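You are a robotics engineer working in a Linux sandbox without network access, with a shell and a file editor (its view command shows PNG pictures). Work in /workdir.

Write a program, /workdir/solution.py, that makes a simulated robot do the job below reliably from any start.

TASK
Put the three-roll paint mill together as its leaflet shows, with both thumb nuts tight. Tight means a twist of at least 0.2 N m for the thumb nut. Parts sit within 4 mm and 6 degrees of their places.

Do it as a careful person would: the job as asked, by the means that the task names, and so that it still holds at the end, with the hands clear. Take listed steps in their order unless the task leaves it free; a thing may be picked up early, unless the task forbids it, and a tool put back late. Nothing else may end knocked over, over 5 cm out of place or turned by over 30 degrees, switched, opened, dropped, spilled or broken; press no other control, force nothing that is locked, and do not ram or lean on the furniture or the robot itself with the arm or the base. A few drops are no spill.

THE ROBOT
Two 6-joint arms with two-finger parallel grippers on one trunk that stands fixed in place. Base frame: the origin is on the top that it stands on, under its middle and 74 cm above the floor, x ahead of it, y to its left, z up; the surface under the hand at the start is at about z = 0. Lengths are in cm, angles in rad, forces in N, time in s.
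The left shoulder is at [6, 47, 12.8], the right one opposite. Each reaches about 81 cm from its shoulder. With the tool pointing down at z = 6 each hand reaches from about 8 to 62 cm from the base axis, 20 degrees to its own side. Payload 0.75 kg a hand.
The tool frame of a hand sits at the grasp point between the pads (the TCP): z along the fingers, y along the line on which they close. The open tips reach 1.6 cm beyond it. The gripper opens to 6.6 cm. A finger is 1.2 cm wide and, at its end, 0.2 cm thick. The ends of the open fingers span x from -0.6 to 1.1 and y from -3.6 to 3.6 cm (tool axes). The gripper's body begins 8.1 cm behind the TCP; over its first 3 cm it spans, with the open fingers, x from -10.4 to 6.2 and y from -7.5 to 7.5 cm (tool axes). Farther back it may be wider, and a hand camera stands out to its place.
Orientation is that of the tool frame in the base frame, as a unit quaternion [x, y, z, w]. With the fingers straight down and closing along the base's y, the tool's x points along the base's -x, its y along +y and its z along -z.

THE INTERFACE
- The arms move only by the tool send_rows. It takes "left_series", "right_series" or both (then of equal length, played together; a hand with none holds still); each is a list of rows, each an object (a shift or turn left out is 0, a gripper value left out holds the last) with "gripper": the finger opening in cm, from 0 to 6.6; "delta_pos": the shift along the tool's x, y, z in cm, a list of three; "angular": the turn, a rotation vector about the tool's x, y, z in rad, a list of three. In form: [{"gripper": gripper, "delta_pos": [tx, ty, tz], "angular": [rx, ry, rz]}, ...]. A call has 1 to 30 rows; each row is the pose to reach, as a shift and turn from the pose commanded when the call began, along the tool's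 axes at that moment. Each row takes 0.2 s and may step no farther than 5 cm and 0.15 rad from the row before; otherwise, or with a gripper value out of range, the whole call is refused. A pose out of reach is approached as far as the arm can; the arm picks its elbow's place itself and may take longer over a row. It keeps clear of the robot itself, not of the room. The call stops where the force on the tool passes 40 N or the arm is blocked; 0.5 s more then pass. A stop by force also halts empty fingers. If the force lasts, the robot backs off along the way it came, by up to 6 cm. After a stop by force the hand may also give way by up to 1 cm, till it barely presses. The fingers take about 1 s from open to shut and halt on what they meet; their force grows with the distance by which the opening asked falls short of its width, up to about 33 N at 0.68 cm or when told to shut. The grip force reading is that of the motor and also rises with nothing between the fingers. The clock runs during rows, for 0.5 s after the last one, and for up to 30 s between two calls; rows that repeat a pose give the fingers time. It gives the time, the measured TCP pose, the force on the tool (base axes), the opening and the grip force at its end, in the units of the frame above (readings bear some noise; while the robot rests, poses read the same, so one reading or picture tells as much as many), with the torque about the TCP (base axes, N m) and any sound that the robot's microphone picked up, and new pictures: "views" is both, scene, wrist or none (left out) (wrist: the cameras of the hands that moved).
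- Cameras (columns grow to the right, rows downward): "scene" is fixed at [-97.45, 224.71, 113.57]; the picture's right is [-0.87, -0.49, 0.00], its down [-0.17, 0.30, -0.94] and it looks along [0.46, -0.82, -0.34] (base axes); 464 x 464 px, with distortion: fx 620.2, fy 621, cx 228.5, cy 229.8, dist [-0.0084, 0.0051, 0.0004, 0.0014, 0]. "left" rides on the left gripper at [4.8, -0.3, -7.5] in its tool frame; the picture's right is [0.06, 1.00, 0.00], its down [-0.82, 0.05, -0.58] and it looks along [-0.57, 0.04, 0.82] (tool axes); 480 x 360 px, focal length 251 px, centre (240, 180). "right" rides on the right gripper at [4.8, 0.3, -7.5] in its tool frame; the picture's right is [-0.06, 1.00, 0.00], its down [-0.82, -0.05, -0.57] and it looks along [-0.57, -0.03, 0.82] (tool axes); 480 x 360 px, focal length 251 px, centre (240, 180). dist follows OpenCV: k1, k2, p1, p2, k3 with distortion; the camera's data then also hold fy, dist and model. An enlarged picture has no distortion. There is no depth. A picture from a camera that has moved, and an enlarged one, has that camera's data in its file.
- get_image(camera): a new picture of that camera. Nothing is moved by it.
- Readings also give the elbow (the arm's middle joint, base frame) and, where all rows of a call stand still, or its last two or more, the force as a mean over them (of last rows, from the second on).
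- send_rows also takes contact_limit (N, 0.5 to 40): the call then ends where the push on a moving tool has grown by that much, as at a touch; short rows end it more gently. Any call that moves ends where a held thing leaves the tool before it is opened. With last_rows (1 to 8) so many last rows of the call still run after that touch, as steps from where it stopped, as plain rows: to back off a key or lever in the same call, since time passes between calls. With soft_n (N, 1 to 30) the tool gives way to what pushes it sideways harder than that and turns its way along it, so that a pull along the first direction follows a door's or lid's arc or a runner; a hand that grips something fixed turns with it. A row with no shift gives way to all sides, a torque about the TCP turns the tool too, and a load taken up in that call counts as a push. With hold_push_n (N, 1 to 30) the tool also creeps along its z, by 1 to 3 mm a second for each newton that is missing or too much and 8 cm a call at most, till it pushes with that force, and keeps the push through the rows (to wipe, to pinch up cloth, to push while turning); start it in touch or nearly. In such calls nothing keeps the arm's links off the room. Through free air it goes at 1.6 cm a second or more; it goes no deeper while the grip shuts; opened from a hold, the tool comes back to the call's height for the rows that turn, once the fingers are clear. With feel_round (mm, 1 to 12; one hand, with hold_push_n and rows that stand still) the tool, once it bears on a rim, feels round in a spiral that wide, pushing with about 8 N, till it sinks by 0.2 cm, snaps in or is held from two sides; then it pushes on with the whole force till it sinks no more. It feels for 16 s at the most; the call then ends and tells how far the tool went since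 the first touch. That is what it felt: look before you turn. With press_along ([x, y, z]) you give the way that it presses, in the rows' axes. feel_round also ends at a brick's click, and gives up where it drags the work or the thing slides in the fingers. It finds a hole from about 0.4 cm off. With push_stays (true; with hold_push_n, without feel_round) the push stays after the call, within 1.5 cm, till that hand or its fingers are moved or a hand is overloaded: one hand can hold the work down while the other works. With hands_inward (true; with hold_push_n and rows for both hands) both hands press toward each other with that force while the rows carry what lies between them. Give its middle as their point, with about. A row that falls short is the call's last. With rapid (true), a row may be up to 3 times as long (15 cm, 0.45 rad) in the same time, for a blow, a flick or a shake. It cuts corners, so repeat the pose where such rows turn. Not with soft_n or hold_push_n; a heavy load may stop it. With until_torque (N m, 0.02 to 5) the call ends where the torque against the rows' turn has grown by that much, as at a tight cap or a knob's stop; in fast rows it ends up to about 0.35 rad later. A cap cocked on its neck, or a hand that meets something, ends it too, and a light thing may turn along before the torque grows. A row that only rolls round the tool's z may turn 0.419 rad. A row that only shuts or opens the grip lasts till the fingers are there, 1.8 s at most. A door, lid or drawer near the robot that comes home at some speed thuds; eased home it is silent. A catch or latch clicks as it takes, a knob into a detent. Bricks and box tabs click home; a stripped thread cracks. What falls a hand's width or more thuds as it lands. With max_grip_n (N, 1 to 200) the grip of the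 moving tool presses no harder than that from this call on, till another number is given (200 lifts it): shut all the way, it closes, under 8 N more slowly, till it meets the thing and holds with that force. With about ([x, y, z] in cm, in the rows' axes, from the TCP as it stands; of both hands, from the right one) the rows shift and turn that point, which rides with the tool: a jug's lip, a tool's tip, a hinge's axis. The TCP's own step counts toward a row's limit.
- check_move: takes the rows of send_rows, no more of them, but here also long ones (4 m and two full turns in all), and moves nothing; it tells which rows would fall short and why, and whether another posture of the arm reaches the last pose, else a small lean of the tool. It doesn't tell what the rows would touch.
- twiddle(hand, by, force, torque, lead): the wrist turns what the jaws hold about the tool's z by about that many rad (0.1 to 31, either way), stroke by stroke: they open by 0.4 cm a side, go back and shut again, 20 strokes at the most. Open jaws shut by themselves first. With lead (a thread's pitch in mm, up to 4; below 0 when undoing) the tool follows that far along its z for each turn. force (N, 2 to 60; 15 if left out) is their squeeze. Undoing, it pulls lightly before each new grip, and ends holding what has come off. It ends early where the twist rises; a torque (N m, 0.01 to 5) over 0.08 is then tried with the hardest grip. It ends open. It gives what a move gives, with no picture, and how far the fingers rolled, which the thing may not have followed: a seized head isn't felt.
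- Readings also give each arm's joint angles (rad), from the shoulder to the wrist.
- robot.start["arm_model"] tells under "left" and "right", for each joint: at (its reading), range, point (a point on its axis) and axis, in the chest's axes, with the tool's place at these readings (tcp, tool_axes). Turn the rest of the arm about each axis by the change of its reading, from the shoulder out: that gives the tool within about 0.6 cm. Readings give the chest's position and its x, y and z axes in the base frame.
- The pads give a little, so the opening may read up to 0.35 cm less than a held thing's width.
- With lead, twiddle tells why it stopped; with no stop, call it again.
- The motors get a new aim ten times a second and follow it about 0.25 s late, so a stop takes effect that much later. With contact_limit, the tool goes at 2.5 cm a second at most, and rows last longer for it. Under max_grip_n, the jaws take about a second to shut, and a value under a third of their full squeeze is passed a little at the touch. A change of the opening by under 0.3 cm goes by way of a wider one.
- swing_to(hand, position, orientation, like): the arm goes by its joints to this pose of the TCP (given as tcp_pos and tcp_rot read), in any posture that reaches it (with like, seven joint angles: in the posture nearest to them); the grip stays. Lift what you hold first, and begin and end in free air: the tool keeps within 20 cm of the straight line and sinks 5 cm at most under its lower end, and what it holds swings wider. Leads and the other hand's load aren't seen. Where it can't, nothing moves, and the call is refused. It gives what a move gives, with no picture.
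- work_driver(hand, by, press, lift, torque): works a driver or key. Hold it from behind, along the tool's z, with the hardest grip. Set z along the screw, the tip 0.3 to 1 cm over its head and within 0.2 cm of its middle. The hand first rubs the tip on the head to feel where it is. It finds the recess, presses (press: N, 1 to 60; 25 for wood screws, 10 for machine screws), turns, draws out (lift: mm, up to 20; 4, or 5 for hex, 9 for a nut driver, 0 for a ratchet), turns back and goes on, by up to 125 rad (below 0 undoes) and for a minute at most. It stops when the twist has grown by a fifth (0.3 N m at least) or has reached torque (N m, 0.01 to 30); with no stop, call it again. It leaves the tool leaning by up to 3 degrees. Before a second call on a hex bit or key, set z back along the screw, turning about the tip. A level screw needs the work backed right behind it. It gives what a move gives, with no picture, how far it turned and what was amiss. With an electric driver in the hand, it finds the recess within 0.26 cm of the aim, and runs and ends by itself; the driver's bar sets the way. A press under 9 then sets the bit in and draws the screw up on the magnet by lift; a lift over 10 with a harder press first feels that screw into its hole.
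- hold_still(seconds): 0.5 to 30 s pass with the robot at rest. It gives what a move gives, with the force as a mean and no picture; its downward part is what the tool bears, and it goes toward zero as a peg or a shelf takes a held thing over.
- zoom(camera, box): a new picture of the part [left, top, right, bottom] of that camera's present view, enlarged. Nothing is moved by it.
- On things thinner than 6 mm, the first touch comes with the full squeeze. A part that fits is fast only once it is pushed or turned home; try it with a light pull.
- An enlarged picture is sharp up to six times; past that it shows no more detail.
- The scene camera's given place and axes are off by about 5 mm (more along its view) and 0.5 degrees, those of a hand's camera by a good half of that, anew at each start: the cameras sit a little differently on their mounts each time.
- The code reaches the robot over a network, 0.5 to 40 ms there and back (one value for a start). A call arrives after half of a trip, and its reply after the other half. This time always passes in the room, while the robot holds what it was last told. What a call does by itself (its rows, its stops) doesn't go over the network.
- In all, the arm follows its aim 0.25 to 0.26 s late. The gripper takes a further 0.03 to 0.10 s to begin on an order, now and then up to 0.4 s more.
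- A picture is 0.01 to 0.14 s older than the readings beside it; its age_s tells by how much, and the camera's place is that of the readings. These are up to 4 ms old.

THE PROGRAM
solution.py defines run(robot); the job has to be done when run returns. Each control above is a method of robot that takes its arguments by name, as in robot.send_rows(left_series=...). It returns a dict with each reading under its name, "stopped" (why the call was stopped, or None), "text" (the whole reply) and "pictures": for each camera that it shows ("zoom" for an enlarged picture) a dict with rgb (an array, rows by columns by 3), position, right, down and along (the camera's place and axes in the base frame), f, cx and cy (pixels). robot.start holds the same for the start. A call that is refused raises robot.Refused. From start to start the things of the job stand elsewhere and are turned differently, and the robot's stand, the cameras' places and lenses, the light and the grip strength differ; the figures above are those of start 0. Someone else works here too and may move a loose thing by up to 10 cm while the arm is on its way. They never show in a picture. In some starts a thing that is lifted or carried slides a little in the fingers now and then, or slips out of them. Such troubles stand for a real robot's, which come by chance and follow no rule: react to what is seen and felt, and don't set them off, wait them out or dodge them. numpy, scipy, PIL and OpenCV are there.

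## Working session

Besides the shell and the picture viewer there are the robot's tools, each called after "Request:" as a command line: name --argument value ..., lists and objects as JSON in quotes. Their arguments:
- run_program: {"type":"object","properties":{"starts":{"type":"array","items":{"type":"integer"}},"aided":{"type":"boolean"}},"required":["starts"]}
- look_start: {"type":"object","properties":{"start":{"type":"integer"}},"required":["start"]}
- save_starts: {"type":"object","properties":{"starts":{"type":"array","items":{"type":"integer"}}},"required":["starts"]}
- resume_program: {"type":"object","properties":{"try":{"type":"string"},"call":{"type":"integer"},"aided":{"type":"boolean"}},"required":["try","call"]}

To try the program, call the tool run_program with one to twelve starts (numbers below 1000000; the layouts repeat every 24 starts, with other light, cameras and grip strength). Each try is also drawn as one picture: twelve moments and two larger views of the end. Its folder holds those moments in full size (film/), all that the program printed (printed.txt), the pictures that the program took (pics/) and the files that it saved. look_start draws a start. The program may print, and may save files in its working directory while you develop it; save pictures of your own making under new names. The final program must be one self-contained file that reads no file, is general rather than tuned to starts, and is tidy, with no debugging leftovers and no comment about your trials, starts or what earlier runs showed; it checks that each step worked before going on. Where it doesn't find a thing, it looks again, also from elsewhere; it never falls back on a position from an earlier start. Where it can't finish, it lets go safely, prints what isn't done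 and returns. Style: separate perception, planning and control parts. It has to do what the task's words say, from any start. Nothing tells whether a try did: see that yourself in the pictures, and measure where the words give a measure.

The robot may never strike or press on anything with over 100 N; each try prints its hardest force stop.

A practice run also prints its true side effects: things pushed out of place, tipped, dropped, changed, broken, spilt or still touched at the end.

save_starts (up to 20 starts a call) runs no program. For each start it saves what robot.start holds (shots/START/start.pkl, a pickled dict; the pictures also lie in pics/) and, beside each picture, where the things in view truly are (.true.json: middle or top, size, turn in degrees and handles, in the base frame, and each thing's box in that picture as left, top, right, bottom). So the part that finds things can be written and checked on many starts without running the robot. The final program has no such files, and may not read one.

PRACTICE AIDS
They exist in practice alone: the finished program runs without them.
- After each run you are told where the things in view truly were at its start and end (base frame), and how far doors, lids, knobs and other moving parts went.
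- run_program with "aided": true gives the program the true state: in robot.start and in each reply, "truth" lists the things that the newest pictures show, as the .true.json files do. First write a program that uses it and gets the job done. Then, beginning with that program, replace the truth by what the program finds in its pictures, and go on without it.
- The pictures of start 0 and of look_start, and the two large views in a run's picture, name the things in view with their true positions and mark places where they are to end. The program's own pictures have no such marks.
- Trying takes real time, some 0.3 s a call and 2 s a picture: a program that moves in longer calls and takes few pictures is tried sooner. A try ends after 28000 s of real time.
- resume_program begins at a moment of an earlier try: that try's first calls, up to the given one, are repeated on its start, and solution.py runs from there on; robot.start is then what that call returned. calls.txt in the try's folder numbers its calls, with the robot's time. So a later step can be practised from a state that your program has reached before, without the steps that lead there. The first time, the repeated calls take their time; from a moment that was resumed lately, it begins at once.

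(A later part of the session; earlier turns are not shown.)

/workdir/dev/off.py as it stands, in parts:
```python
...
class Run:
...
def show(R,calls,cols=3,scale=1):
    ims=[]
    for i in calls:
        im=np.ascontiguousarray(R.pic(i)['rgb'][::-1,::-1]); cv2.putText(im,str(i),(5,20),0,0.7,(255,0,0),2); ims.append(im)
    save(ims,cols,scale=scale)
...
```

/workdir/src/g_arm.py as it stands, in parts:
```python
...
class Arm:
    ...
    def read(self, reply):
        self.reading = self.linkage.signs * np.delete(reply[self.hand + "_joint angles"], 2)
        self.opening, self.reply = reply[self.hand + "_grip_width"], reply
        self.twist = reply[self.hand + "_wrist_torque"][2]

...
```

```bash
cd /workdir; cat src/f_planning.py src/fa_grasps.py; cat dev/trace.py dev/rec.py dev/off.py
```

```text
# ======================================================================================
# Planning: what stands where, and ways round it
# ======================================================================================


class Thing:
    """A part: loose at `place`, in the mill at `seat` (in the mill's axes), or in a hand."""

    def __init__(self, kind, place):
        self.kind, self.place, self.seat, self.held = kind, place, None, False

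    @property
    def centre(self):
        return apply(self.place, self.kind.shape.centre)


class World:
    """What is known of the bench."""

    def __init__(self, calibration):
        self.calibration, self.things = calibration, []
        self.frame_found, self.post, self.leaflet, self.clutter = False, None, None, None
        self.robot = [(TRUNK, pose())] + [(ARM_BASE, pose(k.shoulder)) for k in calibration.linkages.values()]

    def place_of(self, thing):
        return thing.place if thing.seat is None else self.calibration.frame() @ thing.seat

    def loose(self, kind=None):
        return [t for t in self.things if t.seat is None and not t.held and kind in (None, t.kind)]

    def scene(self, without=()):
        """The shapes and poses of all known things that are not in a hand."""
        scene = [(t.kind.shape, self.place_of(t)) for t in self.things if not t.held and t not in without]
        fixed = [(FRAME, self.calibration.frame() if self.frame_found else None), (POST, self.post), (LEAFLET, self.leaflet)]
        return scene + [(shape, place) for shape, place in fixed if place is not None and shape not in without] + self.robot

    def obstacles(self, without=()):
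        """The scene and the walls.  Till the leaflet is found, all of the bench's rear is avoided."""
        rear = [(LEAFLET, pose((46, y, 0))) for y in (-21, 21)] if self.leaflet is None else []
        return self.scene(without) + rear + [(WALLS, self.calibration.frame())] * self.frame_found


class Room:
    """Tells how much room one arm has, with the other arm at `beside`, or else parked."""

    LINK_RADIUS, FAR = 4.0, 4.0

    def __init__(self, world, arm, opening=None, load=None, without=(), beside=None):
        """load is the points of a held part, in the tool's axes."""
        self.linkage, self.clutter = arm.linkage, world.clutter
        self.obstacles = [(shape, inv(place), apply(place, shape.centre)) for shape, place in world.obstacles(without)]
        self.points = hand_points(round(arm.opening if opening is None else opening, 1))
        if load is not None:
            self.points = np.vstack([self.points, load])
        _, _, wrist, tool = chain = arm.other.linkage.chain(arm.other.parking if beside is None else beside)
        self.other = np.vstack([self.link_points(arm.other.linkage, *chain[:3]),
                                apply(tool, HAND_BODY.corners), np.linspace(wrist, tool[:3, 3], 5)])

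    @staticmethod
    def link_points(linkage, corner, elbow, wrist):
        return np.vstack([np.linspace(linkage.shoulder, corner, 7)[3:], np.linspace(elbow, wrist, 8)])

    def __call__(self, joints):
        corner, elbow, wrist, tool = self.linkage.chain(joints)
        links = self.link_points(self.linkage, corner, elbow, wrist)
        points = np.vstack([apply(tool, self.points), links])
        radius = np.r_[np.zeros(len(self.points)), np.full(len(links), self.LINK_RADIUS)]
        room = min(self.FAR, points[:, 2].min(), (cdist(points, self.other).min(1) - radius).min() - self.LINK_RADIUS,
                   cdist(points[:len(self.points)], links[:4]).min() - self.LINK_RADIUS)
        for shape, inward, centre in self.obstacles:
            near = np.flatnonzero(((points - centre) ** 2).sum(1) < (shape.radius + radius + room) ** 2)
            if len(near):
                distance = shape.distance(apply(inward, points[near]), radius[near] + room)
                room = min(room, (distance - radius[near]).min())
        return room if self.clutter is None else min(room, (self.clutter.distance(points) - radius).min())


JOINT_REACH = np.array([55, 55, 45, 20, 20, 12])


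def joint_line(a, b, stride):
    """Joint vectors from a (left out) to b, between which no point of the arm moves much over stride."""
    return np.linspace(a, b, 1 + max(1, int(np.ceil(np.linalg.norm((b - a) * JOINT_REACH) / stride))))[1:]


def plan_route(room, start, goal, margin=2.0):
    """Waypoints from start to goal in joint space: straight if there is room, else round by a third point."""
    ends = [(q, room(q) - 0.2) for q in (start, goal)]

    def free(a, b):
        return all(room(q) > min([margin] + [r + 0.25 * np.linalg.norm((q - e) * JOINT_REACH) for e, r in ends])
                   for q in joint_line(a, b, 1.5))

    if free(start, goal):
        return [goal]
    random, linkage = np.random.default_rng(0), room.linkage
    for scatter in np.linspace(0.1, 0.8, 400):
        via = start + random.uniform() * (goal - start) + scatter * random.normal(size=6) * [0.5, 0.5, 0.7, 0.3, 0.7, 0.5]
        if linkage.solve(linkage.tool(via), 0.05) is not None and via[4] > 0 and room(via) > margin \
                and free(start, via) and free(via, goal):
            return [via, goal]
    return None


SIGHT_LINE = unit([-0.3, 0, 1])


def plan_viewpoint(room, mount, point, distance, spin=0.0, lean=0.0):
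    """Joints from which the hand's camera has a point above the fingertips in its picture.

    The tool is to lean outward from the shoulder and spin about its own axis about as much as asked."""
    away = point - room.linkage.shoulder
    outward, choices = np.arctan2(away[1], away[0]), []
    for tilt, toward, turn, scale in itertools.product((0, -0.3, 0.3, 0.55, 0.8), (0, -0.9, 0.9),
                                                       np.arange(-2.4, 2.5, 0.4), (1, 1.25)):
        axes = rot(Z * (outward + toward)) @ rot(-Y * tilt) @ rot(Z * (turn - toward)) @ DOWN
        cost = abs(turn - spin) + 3 * abs(tilt - lean) + abs(toward) + 5 * (scale - 1)
        choices.append((cost, pose(point - axes @ (mount[:3, 3] + scale * distance * SIGHT_LINE), axes)))
    for _, tool in sorted(choices, key=lambda choice: choice[0]):
        joints = room.linkage.solve(tool, 0.1)
        if joints is not None and room(joints) > 3.0:
            return joints
    return None
# ======================================================================================
# Planning: how to take a part and where to put it
# ======================================================================================

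HOVER, RETREAT, RELEASE = 6.0, 3.5, 0.5


def slant(tool):
    return np.arccos(np.clip(-tool[2, 2], -1, 1))


def line_room(room, start, end, count=4):
    """The least room on a straight move; far below zero where it is out of reach."""
    path = [room.linkage.solve(between(start, end, share), 0.06) for share in np.linspace(0, 1, count)]
    return -9.0 if any(joints is None for joints in path) else min(map(room, path))


class Take:
    """How an arm takes a part: the grip, the opening on the way in, and the shifts that lead out."""

    def __init__(self, arm, grip, opening, way_out, cost):
        self.arm, self.grip, self.opening, self.way_out, self.cost = arm, grip, opening, way_out, cost


class Transfer:
    """A take, and where the part goes: to a seat, short of which it is let go if the fingers have
    no room there, or else to a place on the bench."""

    def __init__(self, take, seat=None, short=0.0, place=None):
        self.take, self.seat, self.short, self.place = take, seat, short, place


def ways_out(world, thing):
    """Ways to lift a part, the simplest first.  One that lies under something is first drawn aside."""
    if thing.kind is CRANK and gap(thing.place, world.post)[0] < 1:
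        off = thing.place[:3, :3] @ CRANK.way_in
        return [[off, off + 5 * Z]]
    sides = [length * rot(Z * (heading(thing.place) + angle))[:, 0]
             for length in (1.5, 3, 4.5) for angle in np.arange(8) * np.pi / 4]
    return [[height * Z] for height in (5, 8, 11)] + [[side + 0.3 * Z, side + height * Z] for side in sides for height in (5, 11)]


def plan_way_out(world, arm, thing, grip):
    tool = thing.place @ grip.tool
    room = Room(world, arm, grip.width, apply(inv(grip.tool), thing.kind.points), [thing])
    least = min(0, line_room(room, tool, tool, 1)) - 0.15
    for clear, way in itertools.product((1.2, 0.4), ways_out(world, thing)):
        poses = [tool] + [shifted(tool, shift) for shift in way]
        if line_room(room, poses[-1], poses[-1], 1) > clear and all(
                line_room(room, a, b, 2 + int(gap(a, b)[0] / 0.8)) > least for a, b in itertools.pairwise(poses)):
            return way
    return None


def plan_take(world, arm, thing, grip):
    """How an arm can take a part with a grip, or None.  A lack of room adds to the cost."""
    tool = thing.place @ grip.tool
    shut = line_room(Room(world, arm, grip.width, without=[thing]), tool, tool, 1)
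    choices = []
    for spare in (2.0, 1.4, 0.9) if shut > -0.1 else ():
        opening = min(FULL_OPENING, grip.width + spare)
        least = min(shut, line_room(Room(world, arm, opening, without=[thing]), tool, tool @ pose(-Z * HOVER), 6))
        if least > -0.1:
            choices.append((2 * max(0, 0.5 - least) + 10 * max(0, 0.05 - least) + 0.3 * (2.0 - spare), opening))
        if least >= min(shut, 0.5):
            break
    way_out = choices and plan_way_out(world, arm, thing, grip)
    if not way_out:
        return None
    cost, opening = min(choices)
    return Take(arm, grip, opening, way_out, cost + 0.3 * (len(way_out) - 1))


def plan_put(world, arm, thing, grip, seat):
    """How far short of a seat the part has to be let go; None if the hand can't put it there."""
    frame, kind = world.calibration.frame(), thing.kind
    tool, way = frame @ seat @ grip.tool, frame[:3, :3] @ kind.way_in
    room = Room(world, arm, grip.width + RELEASE, without=[thing])
    for short in np.arange(0, kind.fall + 0.01, 0.1):
        end = shifted(tool, short * unit(way))
        if line_room(room, end, end, 1) > -0.05:
            least = min(line_room(room, end, shifted(tool, way)), line_room(room, end, end @ pose(-Z * RETREAT)))
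            return short if least > -0.05 else None
    return None


def plan_transfer(world, arms, thing, seat, limit=np.inf):
    """The cheapest way for one hand to take a part and put it in a seat, or None."""
    kind, choices = thing.kind, []
    for arm, grip in itertools.product(arms, kind.grips):
        take = thing.place @ grip.tool
        if grip.mounts and slant(take) < 1.0 and arm.linkage.solve(take, 0.06) is not None:
            for turn in kind.turns:
                put = world.calibration.frame() @ seat @ turn @ grip.tool
                joints = arm.linkage.solve(put, 0.06)
                if joints is not None:
                    choices.append((grip.cost + slant(take) + slant(put) + 0.05 * abs(joints[5]), arm, grip, seat @ turn))
    best, takes = None, {}
    for cost, arm, grip, turned in sorted(choices, key=lambda choice: choice[0]):
        if cost >= limit:
            break
        if (arm, grip) not in takes:
            takes[arm, grip] = plan_take(world, arm, thing, grip)
        take = takes[arm, grip]
        short = plan_put(world, arm, thing, grip, turned) if take and cost + take.cost < limit else None
        if short is not None and cost + take.cost + 0.5 * short < limit:
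            best, limit = Transfer(take, turned, short), cost + take.cost + 0.5 * short
    return best


def free_places(world, thing, arms):
    """Poses in which a part can rest on the bench, the handiest for these arms and roomiest first."""
    shape, frame = thing.kind.shape, world.calibration.frame()
    cells = np.stack(np.meshgrid(np.arange(-4, 72), np.arange(-70, 44), [1.5], indexing="ij"), -1).reshape(76, 114, 3)
    points = cells.reshape(-1, 3)
    free = np.min([points[:, 0] - 2, world.clutter.distance(points) - 1.5]
                  + [other.distance(apply(inv(place), points), 5) for other, place in world.obstacles([thing])]
                  + [kind.shape.distance(apply(inv(frame @ kind.seats[0]), points + 2 * Z), 5) for kind in (CHUTE, CRANK)],
                  axis=0).reshape(cells.shape[:2])
    spots = cells[12:-12:2, 12:-12:2].reshape(-1, 3) * [1, 1, 0]
    stretch = np.max([np.abs(np.linalg.norm(spots - arm.linkage.shoulder * [1, 1, 0], axis=1) - 36) for arm in arms], axis=0)
    choices = []
    for yaw in np.arange(12) * np.pi / 6:
        rest = pose(rotation=rot(Z * yaw)) @ resting(shape)
        index = np.round(spots[:, None] + apply(rest, thing.kind.points) - cells[0, 0]).astype(int)
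        room = free[index[..., 0], index[..., 1]].min(1)
        choices += [(max(stretch[k], 12) - 3 * min(room[k], 4), shifted(rest, spots[k])) for k in np.flatnonzero(room > 1.5)]
    return [place for _, place in sorted(choices, key=lambda choice: choice[0])]


def plan_set_down(world, arms, thing, seat, takes):
    """A place on the bench to which one of these takes can bring a part, and from which it can be mounted."""
    takers = {take.arm for take in takes}
    mounter = min(arms, key=lambda arm: np.linalg.norm(arm.linkage.shoulder - (world.calibration.frame() @ seat)[:3, 3]))
    rooms = [Room(world, take.arm, take.grip.width + RELEASE, without=[thing]) for take in takes]
    before, tried = thing.place, 0
    for place in free_places(world, thing, {mounter} if mounter in takers else takers | {mounter})[:600]:
        for take, room in zip(takes, rooms):
            tool = place @ take.grip.tool
            if tried < 25 and slant(tool) < 0.9 and line_room(room, tool, tool @ pose(-Z * HOVER)) > 0.1:
                thing.place, tried = place, tried + 1
                onward = plan_transfer(world, arms, thing, seat, 1.5 + 0.15 * tried)
                thing.place = before
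                if onward:
                    return Transfer(take, place=place)
                break
    return None


def plan_relay(world, arms, thing, seat):
    """How to move a part to a better place on the bench, or None."""
    choices = [(grip.cost + slant(thing.place @ grip.tool), arm, grip) for arm in arms for grip in thing.kind.grips
               if slant(thing.place @ grip.tool) < 1.0 and arm.linkage.solve(thing.place @ grip.tool, 0.06) is not None]
    takes = []
    for cost, arm, grip in sorted(choices, key=lambda choice: choice[0]):
        take = len(takes) < 6 and plan_take(world, arm, thing, grip)
        if take:
            takes.append((cost + take.cost, take))
    takes = [take for cost, take in sorted(takes, key=lambda entry: entry[0]) if cost < min(c for c, _ in takes) + 0.8]
    return plan_set_down(world, arms, thing, seat, takes) if takes else None


def on_frame(world, thing):
    """Whether a loose part lies in the mill's frame, where the rolls would shut it in."""
    return (np.abs(apply(inv(world.calibration.frame()), thing.centre) - FRAME.centre)[:2] < FRAME.half[:2] - 1).all()


def plan_twist(linkage, axis, hold, roll):
    """The joints that have the tool at `hold` in these axes, turned about their z till the wrist has this roll."""
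    angle = 0.0
    for _ in range(3):
        joints = linkage.solve(axis @ pose(rotation=rot(Z * angle)) @ hold, roll_free=True)
        if joints is None:
            raise Trouble("the stud is out of the arm's reach")
        angle += joints[5] - roll
    return joints
import sys
def _t(name,near=None):
    L=[t for t in LOG[-1][2].get('truth') or [] if t['name']==TRUE_NAMES[name]]
    if near is not None: L.sort(key=lambda t:np.linalg.norm(np.array(t['centre'])-near))
    return ('%s y%d t%d'%(L[0]['centre'],L[0]['yaw'],L[0]['tilt']) if L else '-')
def _call(): return len(LOG)-1+BASE[0]
BASE=[0]; OUT=open('trace.txt','w',buffering=1)
def say(*a): print('%d'%_call(),*a,file=OUT)
_print=print
def print(*a,**k):
    if 'file' not in k:
        say('>>>',*a)
        if not str(a[0]).startswith('In place'): _print(_call(),*a,**k)
    else: _print(*a,**k)
def wrap_method(cls,name,after=None,before=None):
    f=getattr(cls,name)
    def g(self,*a,**k):
        b=before(self,*a,**k) if before else None
        r=f(self,*a,**k)
        if after: after(self,r,b,*a,**k)
        return r
    setattr(cls,name,g)
def yawof(k,p): return wrap(heading(p)-(np.pi/2 if k is not CRANK else -np.pi/2))/DEG
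LAST=[None]
_seek=seek_shape
def seek_shape(shape,guess,cov,views,others=(),**kw):
    f=_seek(shape,guess,cov,views,others,**kw); LAST[0]=(shape,guess,f,others,f.place.copy()); return f
def lastfit(tag):
    shape,guess,f,others,pl=LAST[0]; d=to_step(inv(guess@pose(shape.centre))@pl@pose(shape.centre))
    names={k.shape:k.name for k in LEAFLET_ORDER}; names.update({FRAME:'frame',POST:'post'})
    note('fit',tag2=tag,shape=names.get(shape),guess=guess,place=pl,others=[(names[s],p) for s,p in others if s in names],**VIEW[0])
    return 's%.2f n%d d%s %s'%(f.score,f.count,d[:3],np.degrees(d[3:]).round(1))
VIEW=[None]
def _looked(arm,s,b,*a,**k):
    s.call=len(LOG)-len(s.views); VIEW[0]=dict(call=s.call,nviews=len(s.views),gains=arm.gains,opening=arm.opening,mount=arm.calibration.mount(arm.hand),camera=s.camera())
wrap_method(Arm,'look',_looked)
wrap_method(Arm,'send',lambda arm,r,b,*a,**k: r and say('   STOP',r[:110],arm.reply[arm.hand+'_wrist_force']))
wrap_method(Cell,'fit_frame',lambda c,r,b,arm,s,least=0.45,seen_at=None: least<0.4 and say('   frame',r,lastfit('frame')))
wrap_method(Cell,'survey',lambda c,r,b,*a: say('SURVEY',[(t.kind.name[:5],t.centre.round().tolist()) for t in c.world.loose()],c.calibration.state[:3]))
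def _refind(c,r,b,th,sights,reach):
    if reach==16 or not r or gap(b,th.place)[0]>1.5: say('  refind' if reach==16 else '  neighbour',th.kind.name,r,'m%.2f'%MERIT[0],th.centre,'y%d'%yawof(th.kind,th.place),'moved %.1f'%gap(b,th.place)[0],'true',_t(th.kind.name,th.centre))
MERIT=[0]
wrap_method(Pattern,'search',lambda p,r,b,*a,**k: MERIT.__setitem__(0,r.merit if r else 0))
wrap_method(Cell,'refind',_refind,lambda c,th,*a: th.place.copy())
wrap_method(Handler,'measure',lambda c,f,b,arm,th,d: say('   measure',lastfit('measure'),'a%.2f'%f.agreement,apply(f.place,th.kind.shape.centre),'y%d'%yawof(th.kind,f.place),'true',_t(th.kind.name,apply(f.place,th.kind.shape.centre))))
def _held(c,r,b,arm,d):
    k=arm.held.kind; p=arm.tool@arm.in_hand; e=apply(p,k.shape.centre); say('   held',lastfit('held'),'w',arm.opening,e,'y%d'%yawof(k,p),'true',_t(k.name,e))
wrap_method(Handler,'fit_held',_held)
wrap_method(Handler,'take',None,lambda c,th,t: say('TAKE',th.kind.name,t.arm.hand,'slant %d'%(slant(th.place@t.grip.tool)/DEG),'at',apply(t.grip.tool,(0.4,0,1.6)),'open',t.opening,'cost %.1f'%t.cost,'out',np.array(t.way_out).round(1).tolist()))
wrap_method(Handler,'seat',None,lambda c,arm,tr: say(' SEAT short %.1f'%tr.short))
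wrap_method(Handler,'set_down',None,lambda c,arm,p: say(' SET DOWN',p[:3,3]))
wrap_method(Handler,'misfit',lambda c,r,b,*a: say('   misfit left %.2f across %.2f angle %.1f'%(r[0],r[1],r[2]/DEG)))
wrap_method(Handler,'press',lambda c,r,b,arm,aim,*a: say('  pressed',(arm.tool-aim)[:3,3],arm.reply[arm.hand+'_wrist_force']))
wrap_method(Handler,'stroke',lambda c,r,b,arm,hold,h,roll,**k: (k or h<0.5) and say('   stroke h%.1f'%h,'q6 %.2f'%arm.joints[5],(arm.tool@inv(hold)-c.stud)[:3,3],'w',arm.opening,'T',arm.twist,arm.reply[arm.hand+'_wrist_force']))
wrap_method(Handler,'tightness',lambda c,r,b,arm: say('  tightness %.2f'%r))
def _ck(c,kind,seat=None):
    n=sum(t.seat is not None for t in c.world.things); w=c.world
    if any(a.held for a in c.arms) or (n,kind) in DONE: return
    DONE.add((n,kind))
    pickle.dump(dict(start=START[0],state=c.calibration.state,cov=c.calibration.covariance,post=w.post,leaf=w.leaflet,clutter=w.clutter.__dict__,
        things=[(t.kind.name,t.place,t.seat) for t in w.things],arms=[(a.slack,a.reply,a.gains) for a in c.arms],call=_call()),open(f'ck{n}{"" if kind else "c"}.pkl','wb'))
    say('CHECKPOINT',n,'call',_call())
DONE=set(); START=[None]
wrap_method(Job,'mount',None,_ck); wrap_method(Job,'clear_frame',None,lambda c:_ck(c,None))
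def restore(robot,path):
    d=pickle.load(open('/workdir/runs/'+path+'.pkl','rb')); robot.start=START[0]=d['start']; c=Job(robot); BASE[0]=d['call']; w=c.world
    c.calibration.state,c.calibration.covariance=d['state'],d['cov']; w.post=d['post']; w.frame_found=True; w.leaflet=d['leaf']; w.clutter=Clutter.__new__(Clutter); w.clutter.__dict__=d['clutter']
    for n,p,s in d['things']:
        t=Thing([k for k in LEAFLET_ORDER if k.name==n][0],p); t.seat=s; w.things.append(t)
    for a,(sl,rep,g) in zip(c.arms,d['arms']): a.slack=sl; a.read(rep); a.gains=g
    return c
_run=run
@recorded
def run(robot):
    START[0]=robot.start; _run(robot)
import pickle, time, traceback
np.set_printoptions(suppress=True, precision=2, linewidth=200)
LOG=[]; TRUTH={}; NOTES=[]
class Recorder:
    def __init__(s, robot):
        s._r=robot; s.start=robot.start; s.Refused=robot.Refused; s._keep('start',{},robot.start)
    def _keep(s,name,kw,r):
        d={k:v for k,v in r.items() if k!='pictures'}
        d['pictures']={c:{k:v for k,v in p.items() if k!='rgb'} for c,p in (r.get('pictures') or {}).items()}
        LOG.append((name,kw,d))
        for t in r.get('truth') or []:
            c=np.array(t['centre']); L=TRUTH.setdefault(t['name'],[])
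            if t['name'] in('bearing comb','thumb nut'): L[:]=[o for o in L if np.linalg.norm(c-o['centre'])>1.5]+[t]
            else: L[:]=[t]
    def __getattr__(s,name):
        def call(**kw):
            r=getattr(s._r,name)(**kw); s._keep(name,kw,r); return r
        return call
def note(tag,**kw): NOTES.append((len(LOG)-1,tag,kw))
TRUE_NAMES={'two-gear roll':'two-gear roll','brass-gear roll':'brass-gear roll','black-gear roll':'black-gear roll','bearing comb':'bearing comb','thumb nut':'thumb nut','hopper':'steel hopper','apron chute':'steel apron chute','crank':'roll mill crank'}
def true_pose(kind,t):
    return pose(t['centre'],rot(Z*np.radians(t['yaw']+(90 if kind is not CRANK else -90))))@pose(-kind.shape.centre)
def last_truth(kind,near=None):
    L=[t for t in LOG[-1][2].get('truth') or [] if t['name']==TRUE_NAMES[kind.name]]
    if near is not None: L.sort(key=lambda t:np.linalg.norm(np.array(t['centre'])-near))
    return L[0] if L else None
def fmt(p): return '%s %s'%(p[:3,3],np.degrees(rotvec(p[:3,:3])).round(1))
def recorded(f):
    def run(robot):
        t=time.process_time()
        try: f(Recorder(robot))
        except Exception: print(traceback.format_exc()[-900:])
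        finally: pickle.dump((LOG,NOTES),open('log.pkl','wb')); print('cpu %.0f'%(time.process_time()-t))
    return run
import glob,pickle,json,sys,os,time
for _f in sorted(glob.glob('/workdir/src/*.py'))+['/workdir/dev/rec.py']: exec(compile(open(_f).read(),_f,'exec'))
from PIL import Image
class Run:
    def __init__(s,name):
        s.dir=f"/workdir/runs/{name}"; s.log,s.notes=pickle.load(open(s.dir+'/log.pkl','rb'))
        s.files=sorted(glob.glob(s.dir+'/pics/*.png'),key=lambda f:int(os.path.basename(f).split('_')[0]))
        s.files=s.files[len(s.log[0][2]['pictures']):]
        s.index={}; k=0
        for i,(n,kw,r) in enumerate(s.log):
            if i==0: continue
            for c in sorted(r['pictures']): s.index[i,c]=s.files[k] if k<len(s.files) else None; k+=1
    def pic(s,i):
        c,p=list(s.log[i][2]['pictures'].items())[0]; return dict(p,rgb=np.array(Image.open(s.index[i,c]).convert('RGB')))
    def reply(s,i):
        r=dict(s.log[i][2]); r['pictures']={c:dict(p,rgb=np.array(Image.open(s.index[i,c] if i else f'{s.dir}/pics/000_{c}.png').convert('RGB'))) for c,p in r['pictures'].items()}; return r
    def truth(s,i,name): return [(t['centre'],t['yaw'],t['tilt']) for t in s.log[i][2].get('truth') or [] if name in t['name']]
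def draw(view,items,others=(),scale=1,rot180=True):
    im=np.clip(view.raw,0,255).astype(np.uint8)
    if scale!=1: im=cv2.resize(im,None,fx=scale,fy=scale,interpolation=cv2.INTER_CUBIC)
    for k,(shape,place) in enumerate(items):
        e=Edges(shape,place,view,list(others)+[x for j,x in enumerate(items) if j!=k])
        if not len(e): continue
        e.search(3)
        ok=((e.quality>0.3)&(np.abs(e.offsets)<1.3)).any(1)
        for p,o in zip(e.pixels,ok):
            cv2.circle(im,tuple(int(round(v)) for v in ((p+0.5)*scale-0.5)*8),8,(0,255,0) if o else (255,0,0),-1,cv2.LINE_AA,3)
    return np.ascontiguousarray(im[::-1,::-1]) if rot180 else im
def save(ims,cols,out='/tmp/m0.png',scale=1):
    h=max(i.shape[0] for i in ims); w=max(i.shape[1] for i in ims); rows=(len(ims)+cols-1)//cols
    M=np.zeros((rows*h,cols*w,3),np.uint8)
    for k,i in enumerate(ims): M[k//cols*h:k//cols*h+i.shape[0],k%cols*w:k%cols*w+i.shape[1]]=i
    if scale!=1: M=cv2.resize(M,None,fx=scale,fy=scale,interpolation=cv2.INTER_AREA)
    Image.fromarray(M).save(out)
def show(R,calls,cols=3,scale=1):
    ims=[]
    for i in calls:
        im=np.ascontiguousarray(R.pic(i)['rgb'][::-1,::-1]); cv2.putText(im,str(i),(5,20),0,0.7,(255,0,0),2); ims.append(im)
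    save(ims,cols,scale=scale)
KINDS={k.name:k for k in LEAFLET_ORDER}
```

```bash
cd /workdir; cat src/d_vision.py
```

```text
# ======================================================================================
# Perception: fitting shapes to pictures
# ======================================================================================

# What each material looks like: its blueness (B - R) / (B + R), and its log brightness
# against the table's (nan where it varies too much to tell).
BLUENESS = np.array([0, 0.55, -0.65, 0.05, 0, 0, -0.42, 0, 0, np.nan])
BRIGHTNESS = np.array([0, -0.9, np.nan, -0.5, np.nan, -1.7, -0.6, np.nan, np.nan, np.nan])
SHADING = 0.45
GLARING_BRASS = (250, 205, 70)  # stands in where a highlight has bleached brass to a pale yellow


class View:
    """One picture of a hand camera, white-balanced, with its lens.  `fingers` is their shape and
    pose in the camera: what they cover is left out."""

    def __init__(self, picture, gains=(1, 1, 1), fingers=None):
        self.picture, self.fingers = picture, fingers
        self.f, self.centre = picture["f"], np.array([picture["cx"] - 0.5, picture["cy"] - 0.5])
        self.raw = picture["rgb"].astype(np.float32) * np.array(gains, np.float32)
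        glare = (picture["rgb"][..., :2].min(2) > 248) & (picture["rgb"][..., 2] < 248)
        self.raw[glare & (self.raw[..., 2] < 0.95 * self.raw[..., 1])] = GLARING_BRASS
        self.rgb = cv2.GaussianBlur(self.raw, (0, 0), 0.7)
        self.up = np.array([picture[axis][2] for axis in ("right", "down", "along")])
        self.clear = np.ones(self.rgb.shape[:2], np.uint8)
        for solid in fingers[0].solids if fingers else ():
            outline = cv2.convexHull(self.project(apply(fingers[1], solid.corners)).round().astype(np.int32))
            cv2.fillConvexPoly(self.clear, outline, 0)
        self.clear = cv2.erode(self.clear, np.ones((3, 3)), iterations=2 + int(self.f / 250), borderValue=0)

    def project(self, points):
        return self.centre + self.f * points[..., :2] / np.maximum(points[..., 2:], 1e-3)

    def rays(self, pixels):
        return np.concatenate([(pixels - self.centre) / self.f, np.ones(pixels.shape[:-1] + (1,))], -1)

    def grid(self, stride):
        rows, columns = self.clear.shape
        return np.stack(np.meshgrid(np.arange(0, columns, stride), np.arange(0, rows, stride)), -1)

    def holds(self, pixels):
        index = np.clip(pixels + 0.5, 0, np.array(self.clear.shape[::-1]) - 1).astype(int)
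        return self.clear[index[..., 1], index[..., 0]] > 0


def read_at(image, pixels):
    """Bilinear values of an image at a 2-D array of pixels."""
    return cv2.remap(image, pixels.astype(np.float32), None, cv2.INTER_LINEAR, borderMode=cv2.BORDER_REPLICATE)


def looks(rgb):
    """Blueness and log brightness, along the last axis."""
    red, blue = rgb[..., 0], rgb[..., 2]
    return np.stack([(blue - red) / (blue + red + 20), np.log((red + rgb[..., 1] + blue) / 3 + 8)], -1)


def cast_scene(scene, rays):
    """First hits of camera rays in a scene, which is a list of (shape, pose in the camera)."""
    depth, material, normal = np.full(len(rays), np.inf), np.full(len(rays), TABLE), np.zeros((len(rays), 3))
    directions = unit(rays)
    for shape, place in scene:
        centre = apply(place, shape.centre)
        along = directions @ centre
        index = np.flatnonzero(centre @ centre - np.maximum(along, 0) ** 2 < shape.radius ** 2)
        if len(index):
            d, m, n = shape.cast(inv(place)[:3, 3], rays[index] @ place[:3, :3])
            nearer = d < depth[index]
            index = index[nearer]
            depth[index], material[index], normal[index] = d[nearer], m[nearer], n[nearer] @ place[:3, :3].T
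    return depth, material, normal


class Edges:
    """The edges of a shape that a view should show, and the materials on their two sides."""

    def __init__(self, shape, place, view, others=(), spacing=4.0):
        rows = shape.edges(inv(place)[:3, 3])
        seen = apply(place, rows[:, :3])
        pixels = view.project(seen)
        along = view.project(seen + EDGE_STEP * rows[:, 3:6] @ place[:3, :3].T) - pixels
        length = np.linalg.norm(along, axis=1)
        usable = (seen[:, 2] > 2) & view.holds(pixels)
        turn = np.floor(np.cumsum(np.where(usable, np.minimum(length / spacing, 1), 0)))
        index = np.flatnonzero(usable & (np.diff(turn, prepend=0) > 0))
        along = unit(along[index])
        pixels, normals, depth = pixels[index], np.column_stack([-along[:, 1], along[:, 0]]), seen[index, 2]

        rays = view.rays(pixels + np.array([-0.6, 0.6, -2.2, 2.2])[:, None, None] * normals).reshape(-1, 3)
        d, m, n = (a.reshape(4, len(index), *a.shape[1:]) for a in cast_scene([(shape, place), *others], rays))
        broad = (m[:2] == m[2:]).all(0)
        d, m, n = np.minimum(d[:2], 1e3), m[:2], n[:2]
        slack = 0.1 + 2.0 * np.sqrt(depth / view.f)
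        own = np.abs(d - depth) < slack
        in_sight = own.any(0) & (d.min(0) > depth - slack)
        crease = (n[0] * n[1]).sum(1) < 0.8
        step = np.abs(d[0] - d[1]) > slack + 0.1
        keep = in_sight & broad & ((m[0] != m[1]) | crease | step) & (m != GRANITE).any(0)
        self.view, self.index = view, index[keep]
        self.points, self.normals, self.trust = rows[self.index, :3], normals[keep], rows[self.index, 6]
        self.pixels, m, n = pixels[keep], m[:, keep], n[:, keep]

        # The changes of tint, light and roughness that are due from one side to the other.
        shade = BRIGHTNESS[m] + SHADING * (n @ view.up - 1) * (m != TABLE)
        self.tint_due, self.light_due = (np.nan_to_num(a[1] - a[0])[:, None] for a in (BLUENESS[m], shade))
        self.rough_due = ((m[1] == GRANITE) * 1.0 - (m[0] == GRANITE))[:, None]
        self.own_tint, self.open_side = BLUENESS[m][:, :, None], np.isin(m, (TABLE, HOLE))[:, :, None]
        self.taps = np.arange(-3, 4) if self.rough_due.any() else np.array([-3, 0, 3])
        self.tap_step = np.where(self.rough_due[:, 0] != 0, np.maximum(0.15 * view.f / depth[keep], 1.2), 0.5)

    def __len__(self):
        return len(self.points)

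    def sample(self, pixels):
        """Mean colour and its scatter along each edge's direction (axis 0), at some pixels for each."""
        along = self.tap_step[:, None, None] * self.normals[:, None, ::-1] * [1, -1]
        colours = np.stack([read_at(self.view.rgb, pixels + k * along) for k in self.taps])
        return np.dstack([colours.mean(0), 3 * colours[..., 1].std(0) * np.abs(self.rough_due)])

    def likeness(self, before, after):
        """How well the samples on the two sides of a line suit each edge, from 0 to 1."""
        tint, light = np.moveaxis(looks(np.stack([before, after])), -1, 0)
        rough = np.stack([side[..., 3] / (3 * side[..., 1] + 25) + 0.02 for side in (before, after)])
        astray = np.where(self.open_side, 0, np.maximum(np.abs(tint - self.own_tint) - 0.12, 0))
        tint, light = tint[1] - tint[0], light[1] - light[0]
        tinted = np.abs(self.tint_due) > 0.3
        by_tint = np.where(tinted, 2.2 * tint / np.where(tinted, self.tint_due, 1) - 0.2,
                           self.open_side.any(0) * (np.abs(tint) - 0.1) / 0.15)
        by_light = np.clip((np.abs(light) - 0.02) / 0.16, 0, 1) * np.where(
            light * np.sign(self.light_due) > 0, 1, np.clip(1.3 - 2 * np.abs(self.light_due), 0, 1))
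        by_rough = 1.3 - 2 * (rough[0] / rough[1]) ** self.rough_due
        smooth_outside = np.clip(1.7 - 12 * np.where(self.rough_due > 0, rough[0], rough[1]), 0, 1)
        other_cue = np.where(tinted, 0, np.maximum(by_light * smooth_outside, by_rough))
        return np.clip(np.maximum(by_tint, other_cue), 0, 1) * np.exp(-(astray ** 2).sum(0) / 0.3 ** 2)

    def search(self, reach, count=4):
        """The best few places along each edge's normal where the picture has such an edge."""
        steps = np.arange(-reach - 2, reach + 3)
        line = self.pixels[:, None] + steps[:, None] * self.normals[:, None]
        samples = self.sample(line)
        slope = np.linalg.norm(samples[:, 2:] - samples[:, :-2], axis=2)
        left, middle, right = slope[:, :-2], slope[:, 1:-1], slope[:, 2:]
        peak = (middle > left) & (middle >= right) & self.view.holds(line[:, 2:-2])
        quality = peak * self.likeness(samples[:, :-4], samples[:, 4:])
        quality *= 0.5 + 0.5 * middle / ((middle * (quality > 0.2)).max(1, keepdims=True) + 1e-6).clip(middle)
        offset = steps[2:-2] + 0.5 * (left - right) / np.minimum(left - 2 * middle + right, -1e-6)
        best = np.argsort(-quality, axis=1)[:, :count]
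        self.quality = np.take_along_axis(quality, best, 1)
        self.offsets = np.where(self.quality > 0, np.take_along_axis(offset, best, 1), 0)

    def slide(self, reach, stride=2):
        """The best shift of all edges together, within reach pixels, and the mean likeness there."""
        steps = np.arange(-reach, reach + 1, stride)
        shifts = np.stack(np.meshgrid(steps, steps), -1).reshape(-1, 2)
        middle, half = self.pixels[:, None] + shifts, stride * self.normals[:, None]
        likeness = self.likeness(self.sample(middle - half), self.sample(middle + half))
        score = self.trust @ (likeness * self.view.holds(middle)) / self.trust.sum()
        return shifts[score.argmax()], score.max()

    def jacobian(self, place):
        """How far each edge moves along its normal for a small step of the shape."""
        seen = apply(place, self.points)
        pull = np.column_stack([self.normals, -(self.normals * seen[:, :2]).sum(1) / seen[:, 2]])
        pull = (pull * self.view.f / seen[:, 2:]) @ place[:3, :3]
        return np.hstack([pull, np.cross(self.points, pull)])


class Fit:
    """A shape's pose in the camera, its covariance, and the share of its edges that were found."""

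    def __init__(self, place, covariance, score=0.0, count=0):
        self.place, self.covariance, self.score, self.count = place, covariance, score, count


EDGE_NOISE = 2.0


def fit_shape(shape, guess, covariance, views, others=(), start=None, reaches=(10, 5, 3)):
    """Pull a shape's edges onto those of the views.  guess and covariance are the prior."""
    place, prior = (guess if start is None else start), np.linalg.inv(covariance)
    result = Fit(place, covariance)
    for reach in reaches:
        edges = [e for e in (Edges(shape, place, view, others) for view in views) if len(e)]
        if sum(map(len, edges)) < 8:
            return Fit(place, covariance)
        for e in edges:
            e.search(reach)
        jacobian = np.vstack([e.jacobian(place) for e in edges])
        offsets, quality = np.vstack([e.offsets for e in edges]), np.vstack([e.quality for e in edges])
        trust = np.concatenate([e.trust for e in edges])
        pull, step = prior @ to_step(inv(place) @ guess), np.zeros(6)
        for width in np.geomspace(0.6 * reach, max(0.6, 0.15 * reach), 8):
            vote = quality * np.exp(-0.5 * ((offsets - (jacobian @ step)[:, None]) / width) ** 2)
            total = vote.sum(1)
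            weight = trust * total / (total + 0.15) / EDGE_NOISE ** 2
            aim = (vote * offsets).sum(1) / (total + 1e-9)
            information = prior + jacobian.T @ (weight[:, None] * jacobian)
            step = np.linalg.solve(information, pull + jacobian.T @ (weight * aim))
        found = (np.minimum(2 * quality, 1) * np.exp(-0.5 * ((offsets - (jacobian @ step)[:, None]) / 1.2) ** 4)).max(1)
        place = place @ to_pose(step)
        result = Fit(place, np.linalg.inv(information), found @ trust / trust.sum(), trust.sum())
    return result


def seek_shape(shape, guess, covariance, views, others=(), turns=(pose(),)):
    """fit_shape for a guess that may be far off: first slide the edges over the first view."""
    view, centre = views[0], apply(guess, shape.centre)
    doubt = carry(covariance, pose(-shape.centre))
    reach = 2.5 * view.f / np.linalg.norm(centre) * np.sqrt(np.linalg.eigvalsh(doubt[:3, :3]).max())
    if reach < 5 and len(turns) == 1:
        return fit_shape(shape, guess, covariance, views, others, reaches=(7, 4, 3))
    starts = []
    for turn in turns:
        place = guess @ pose(shape.centre) @ turn @ pose(-shape.centre)
        edges = Edges(shape, place, view, others if reach < 12 else (), spacing=6.0)
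        if len(edges) >= 8:
            shift, score = edges.slide(2 * int(np.clip(reach / 2, 2, 18)))
            before, after = unit(view.rays(view.project(centre) + np.array([(0, 0), shift])))
            starts.append((score, pose(rotation=rot(np.cross(before, after))) @ place))
    fits = [fit_shape(shape, guess, covariance, views, others, start, (8, 5, 3))
            for _, start in sorted(starts, key=lambda start: -start[0])[:2]]
    return max(fits, key=lambda fit: fit.score, default=Fit(guess, covariance))


def white_balance(pictures):
    """Gains that make the bench grey, from one camera's pictures: it fills most of the pale parts
    of them that lie near the robot."""
    pale = [np.ones((1, 3))]
    for picture in pictures:
        view = View(picture)
        colours = cv2.blur(view.raw, (5, 5))[::4, ::4].reshape(-1, 3)
        ground = meet_level(camera_pose(picture), view.rays(view.grid(4)), 0).reshape(-1, 3)
        pale.append(colours[(colours.min(1) > 90) & (colours.max(1) < 245) & (colours.min(1) > 0.7 * colours.max(1))
                            & (np.abs(ground[:, 0] - 24) < 22) & (np.abs(ground[:, 1]) < 60)])
    pale = np.vstack(pale)
    return np.median(pale.mean(1, keepdims=True) / pale, axis=0)


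def camera_pose(picture):
    u, _, vt = np.linalg.svd(np.column_stack([picture["right"], picture["down"], picture["along"]]))
    return pose(picture["position"], u @ vt)


def meet_level(camera, rays, height):
    """Where a camera's rays meet a level plane."""
    rays = rays @ camera[:3, :3].T
    return camera[:3, 3] + rays * (height - camera[2, 3]) / np.minimum(rays[..., 2:], -1e-3)
```

```bash
cd /workdir; cat > /tmp/v.py <<'E'
exec(open('/workdir/dev/off.py').read())
R=Run(sys.argv[1]); calls=[int(a) for a in sys.argv[2:]]
calls=[max(i for i,c in R.index if i<=k) for k in calls]
show(R,calls,cols=min(3,len(calls)))
E
python3 /tmp/v.py 027_start1 257 447 569 647 653 661; cat dev/x3.py; grep -n "Trouble" runs/027_start1/trace.txt | head -20
```

```text
@recorded
def run(robot):
    c=Cell(robot); arm=c.right; c.calibrate(arm); F=c.calibration.frame
    def at(x,z,lean): return F()@Grip((x,0,z),Y,-Z,0,0,lean*DEG).tool
    arm.grip(0.5); c.go(arm,arm.linkage.solve(at(0,14,0))); c.fit_frame(arm,arm.look())
    for x,z,lean in ((0,7,0),(0,6,0),(0,5,0),(0,4,0),(0,3,0),(0,2.2,0),(0,2.6,-30),(0,2.6,-45),(-2,2.6,-45),(-4,2.6,-45),(-4,2.6,-30),(-7,2.6,0),(-7,2.6,-20),(0,9,0)):
        try: arm.settle(at(x,z,lean))
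        except Trouble as e: print(e); continue
        arm.grip(6.6); arm.grip(6.6); w=arm.opening
        P=apply(inv(F())@arm.tool,finger_shape(round(w,1)).wire(0.2))
        print(x,z,lean,'open',w,arm.reply['right_gripper_force'],'tip',apply(inv(F())@arm.tool,(0.4,0,1.6)),'model room %.2f'%FRAME.distance(P,3).min()); arm.grip(0.5)
34:145 >>> Trouble: the left hand has no room there
110:333 >>> Trouble: the black-gear roll does not go into its place
117:361 >>> Trouble: the black-gear roll does not show where it was
191:520 >>> Trouble: the bearing comb does not go into its place
275:719 >>> Trouble: the bearing comb does not go into its place
333:832 >>> Trouble: the bearing comb does not go into its place
391:956 >>> Trouble: the bearing comb does not go into its place
449:1073 >>> Trouble: the bearing comb does not go into its place
507:1187 >>> Trouble: the bearing comb does not go into its place
565:1308 >>> Trouble: the bearing comb does not go into its place
588:    raise Trouble("the %s does not go into its place" % kind.name)
589:<run_path>.Trouble: the bearing comb does not go into its place
```

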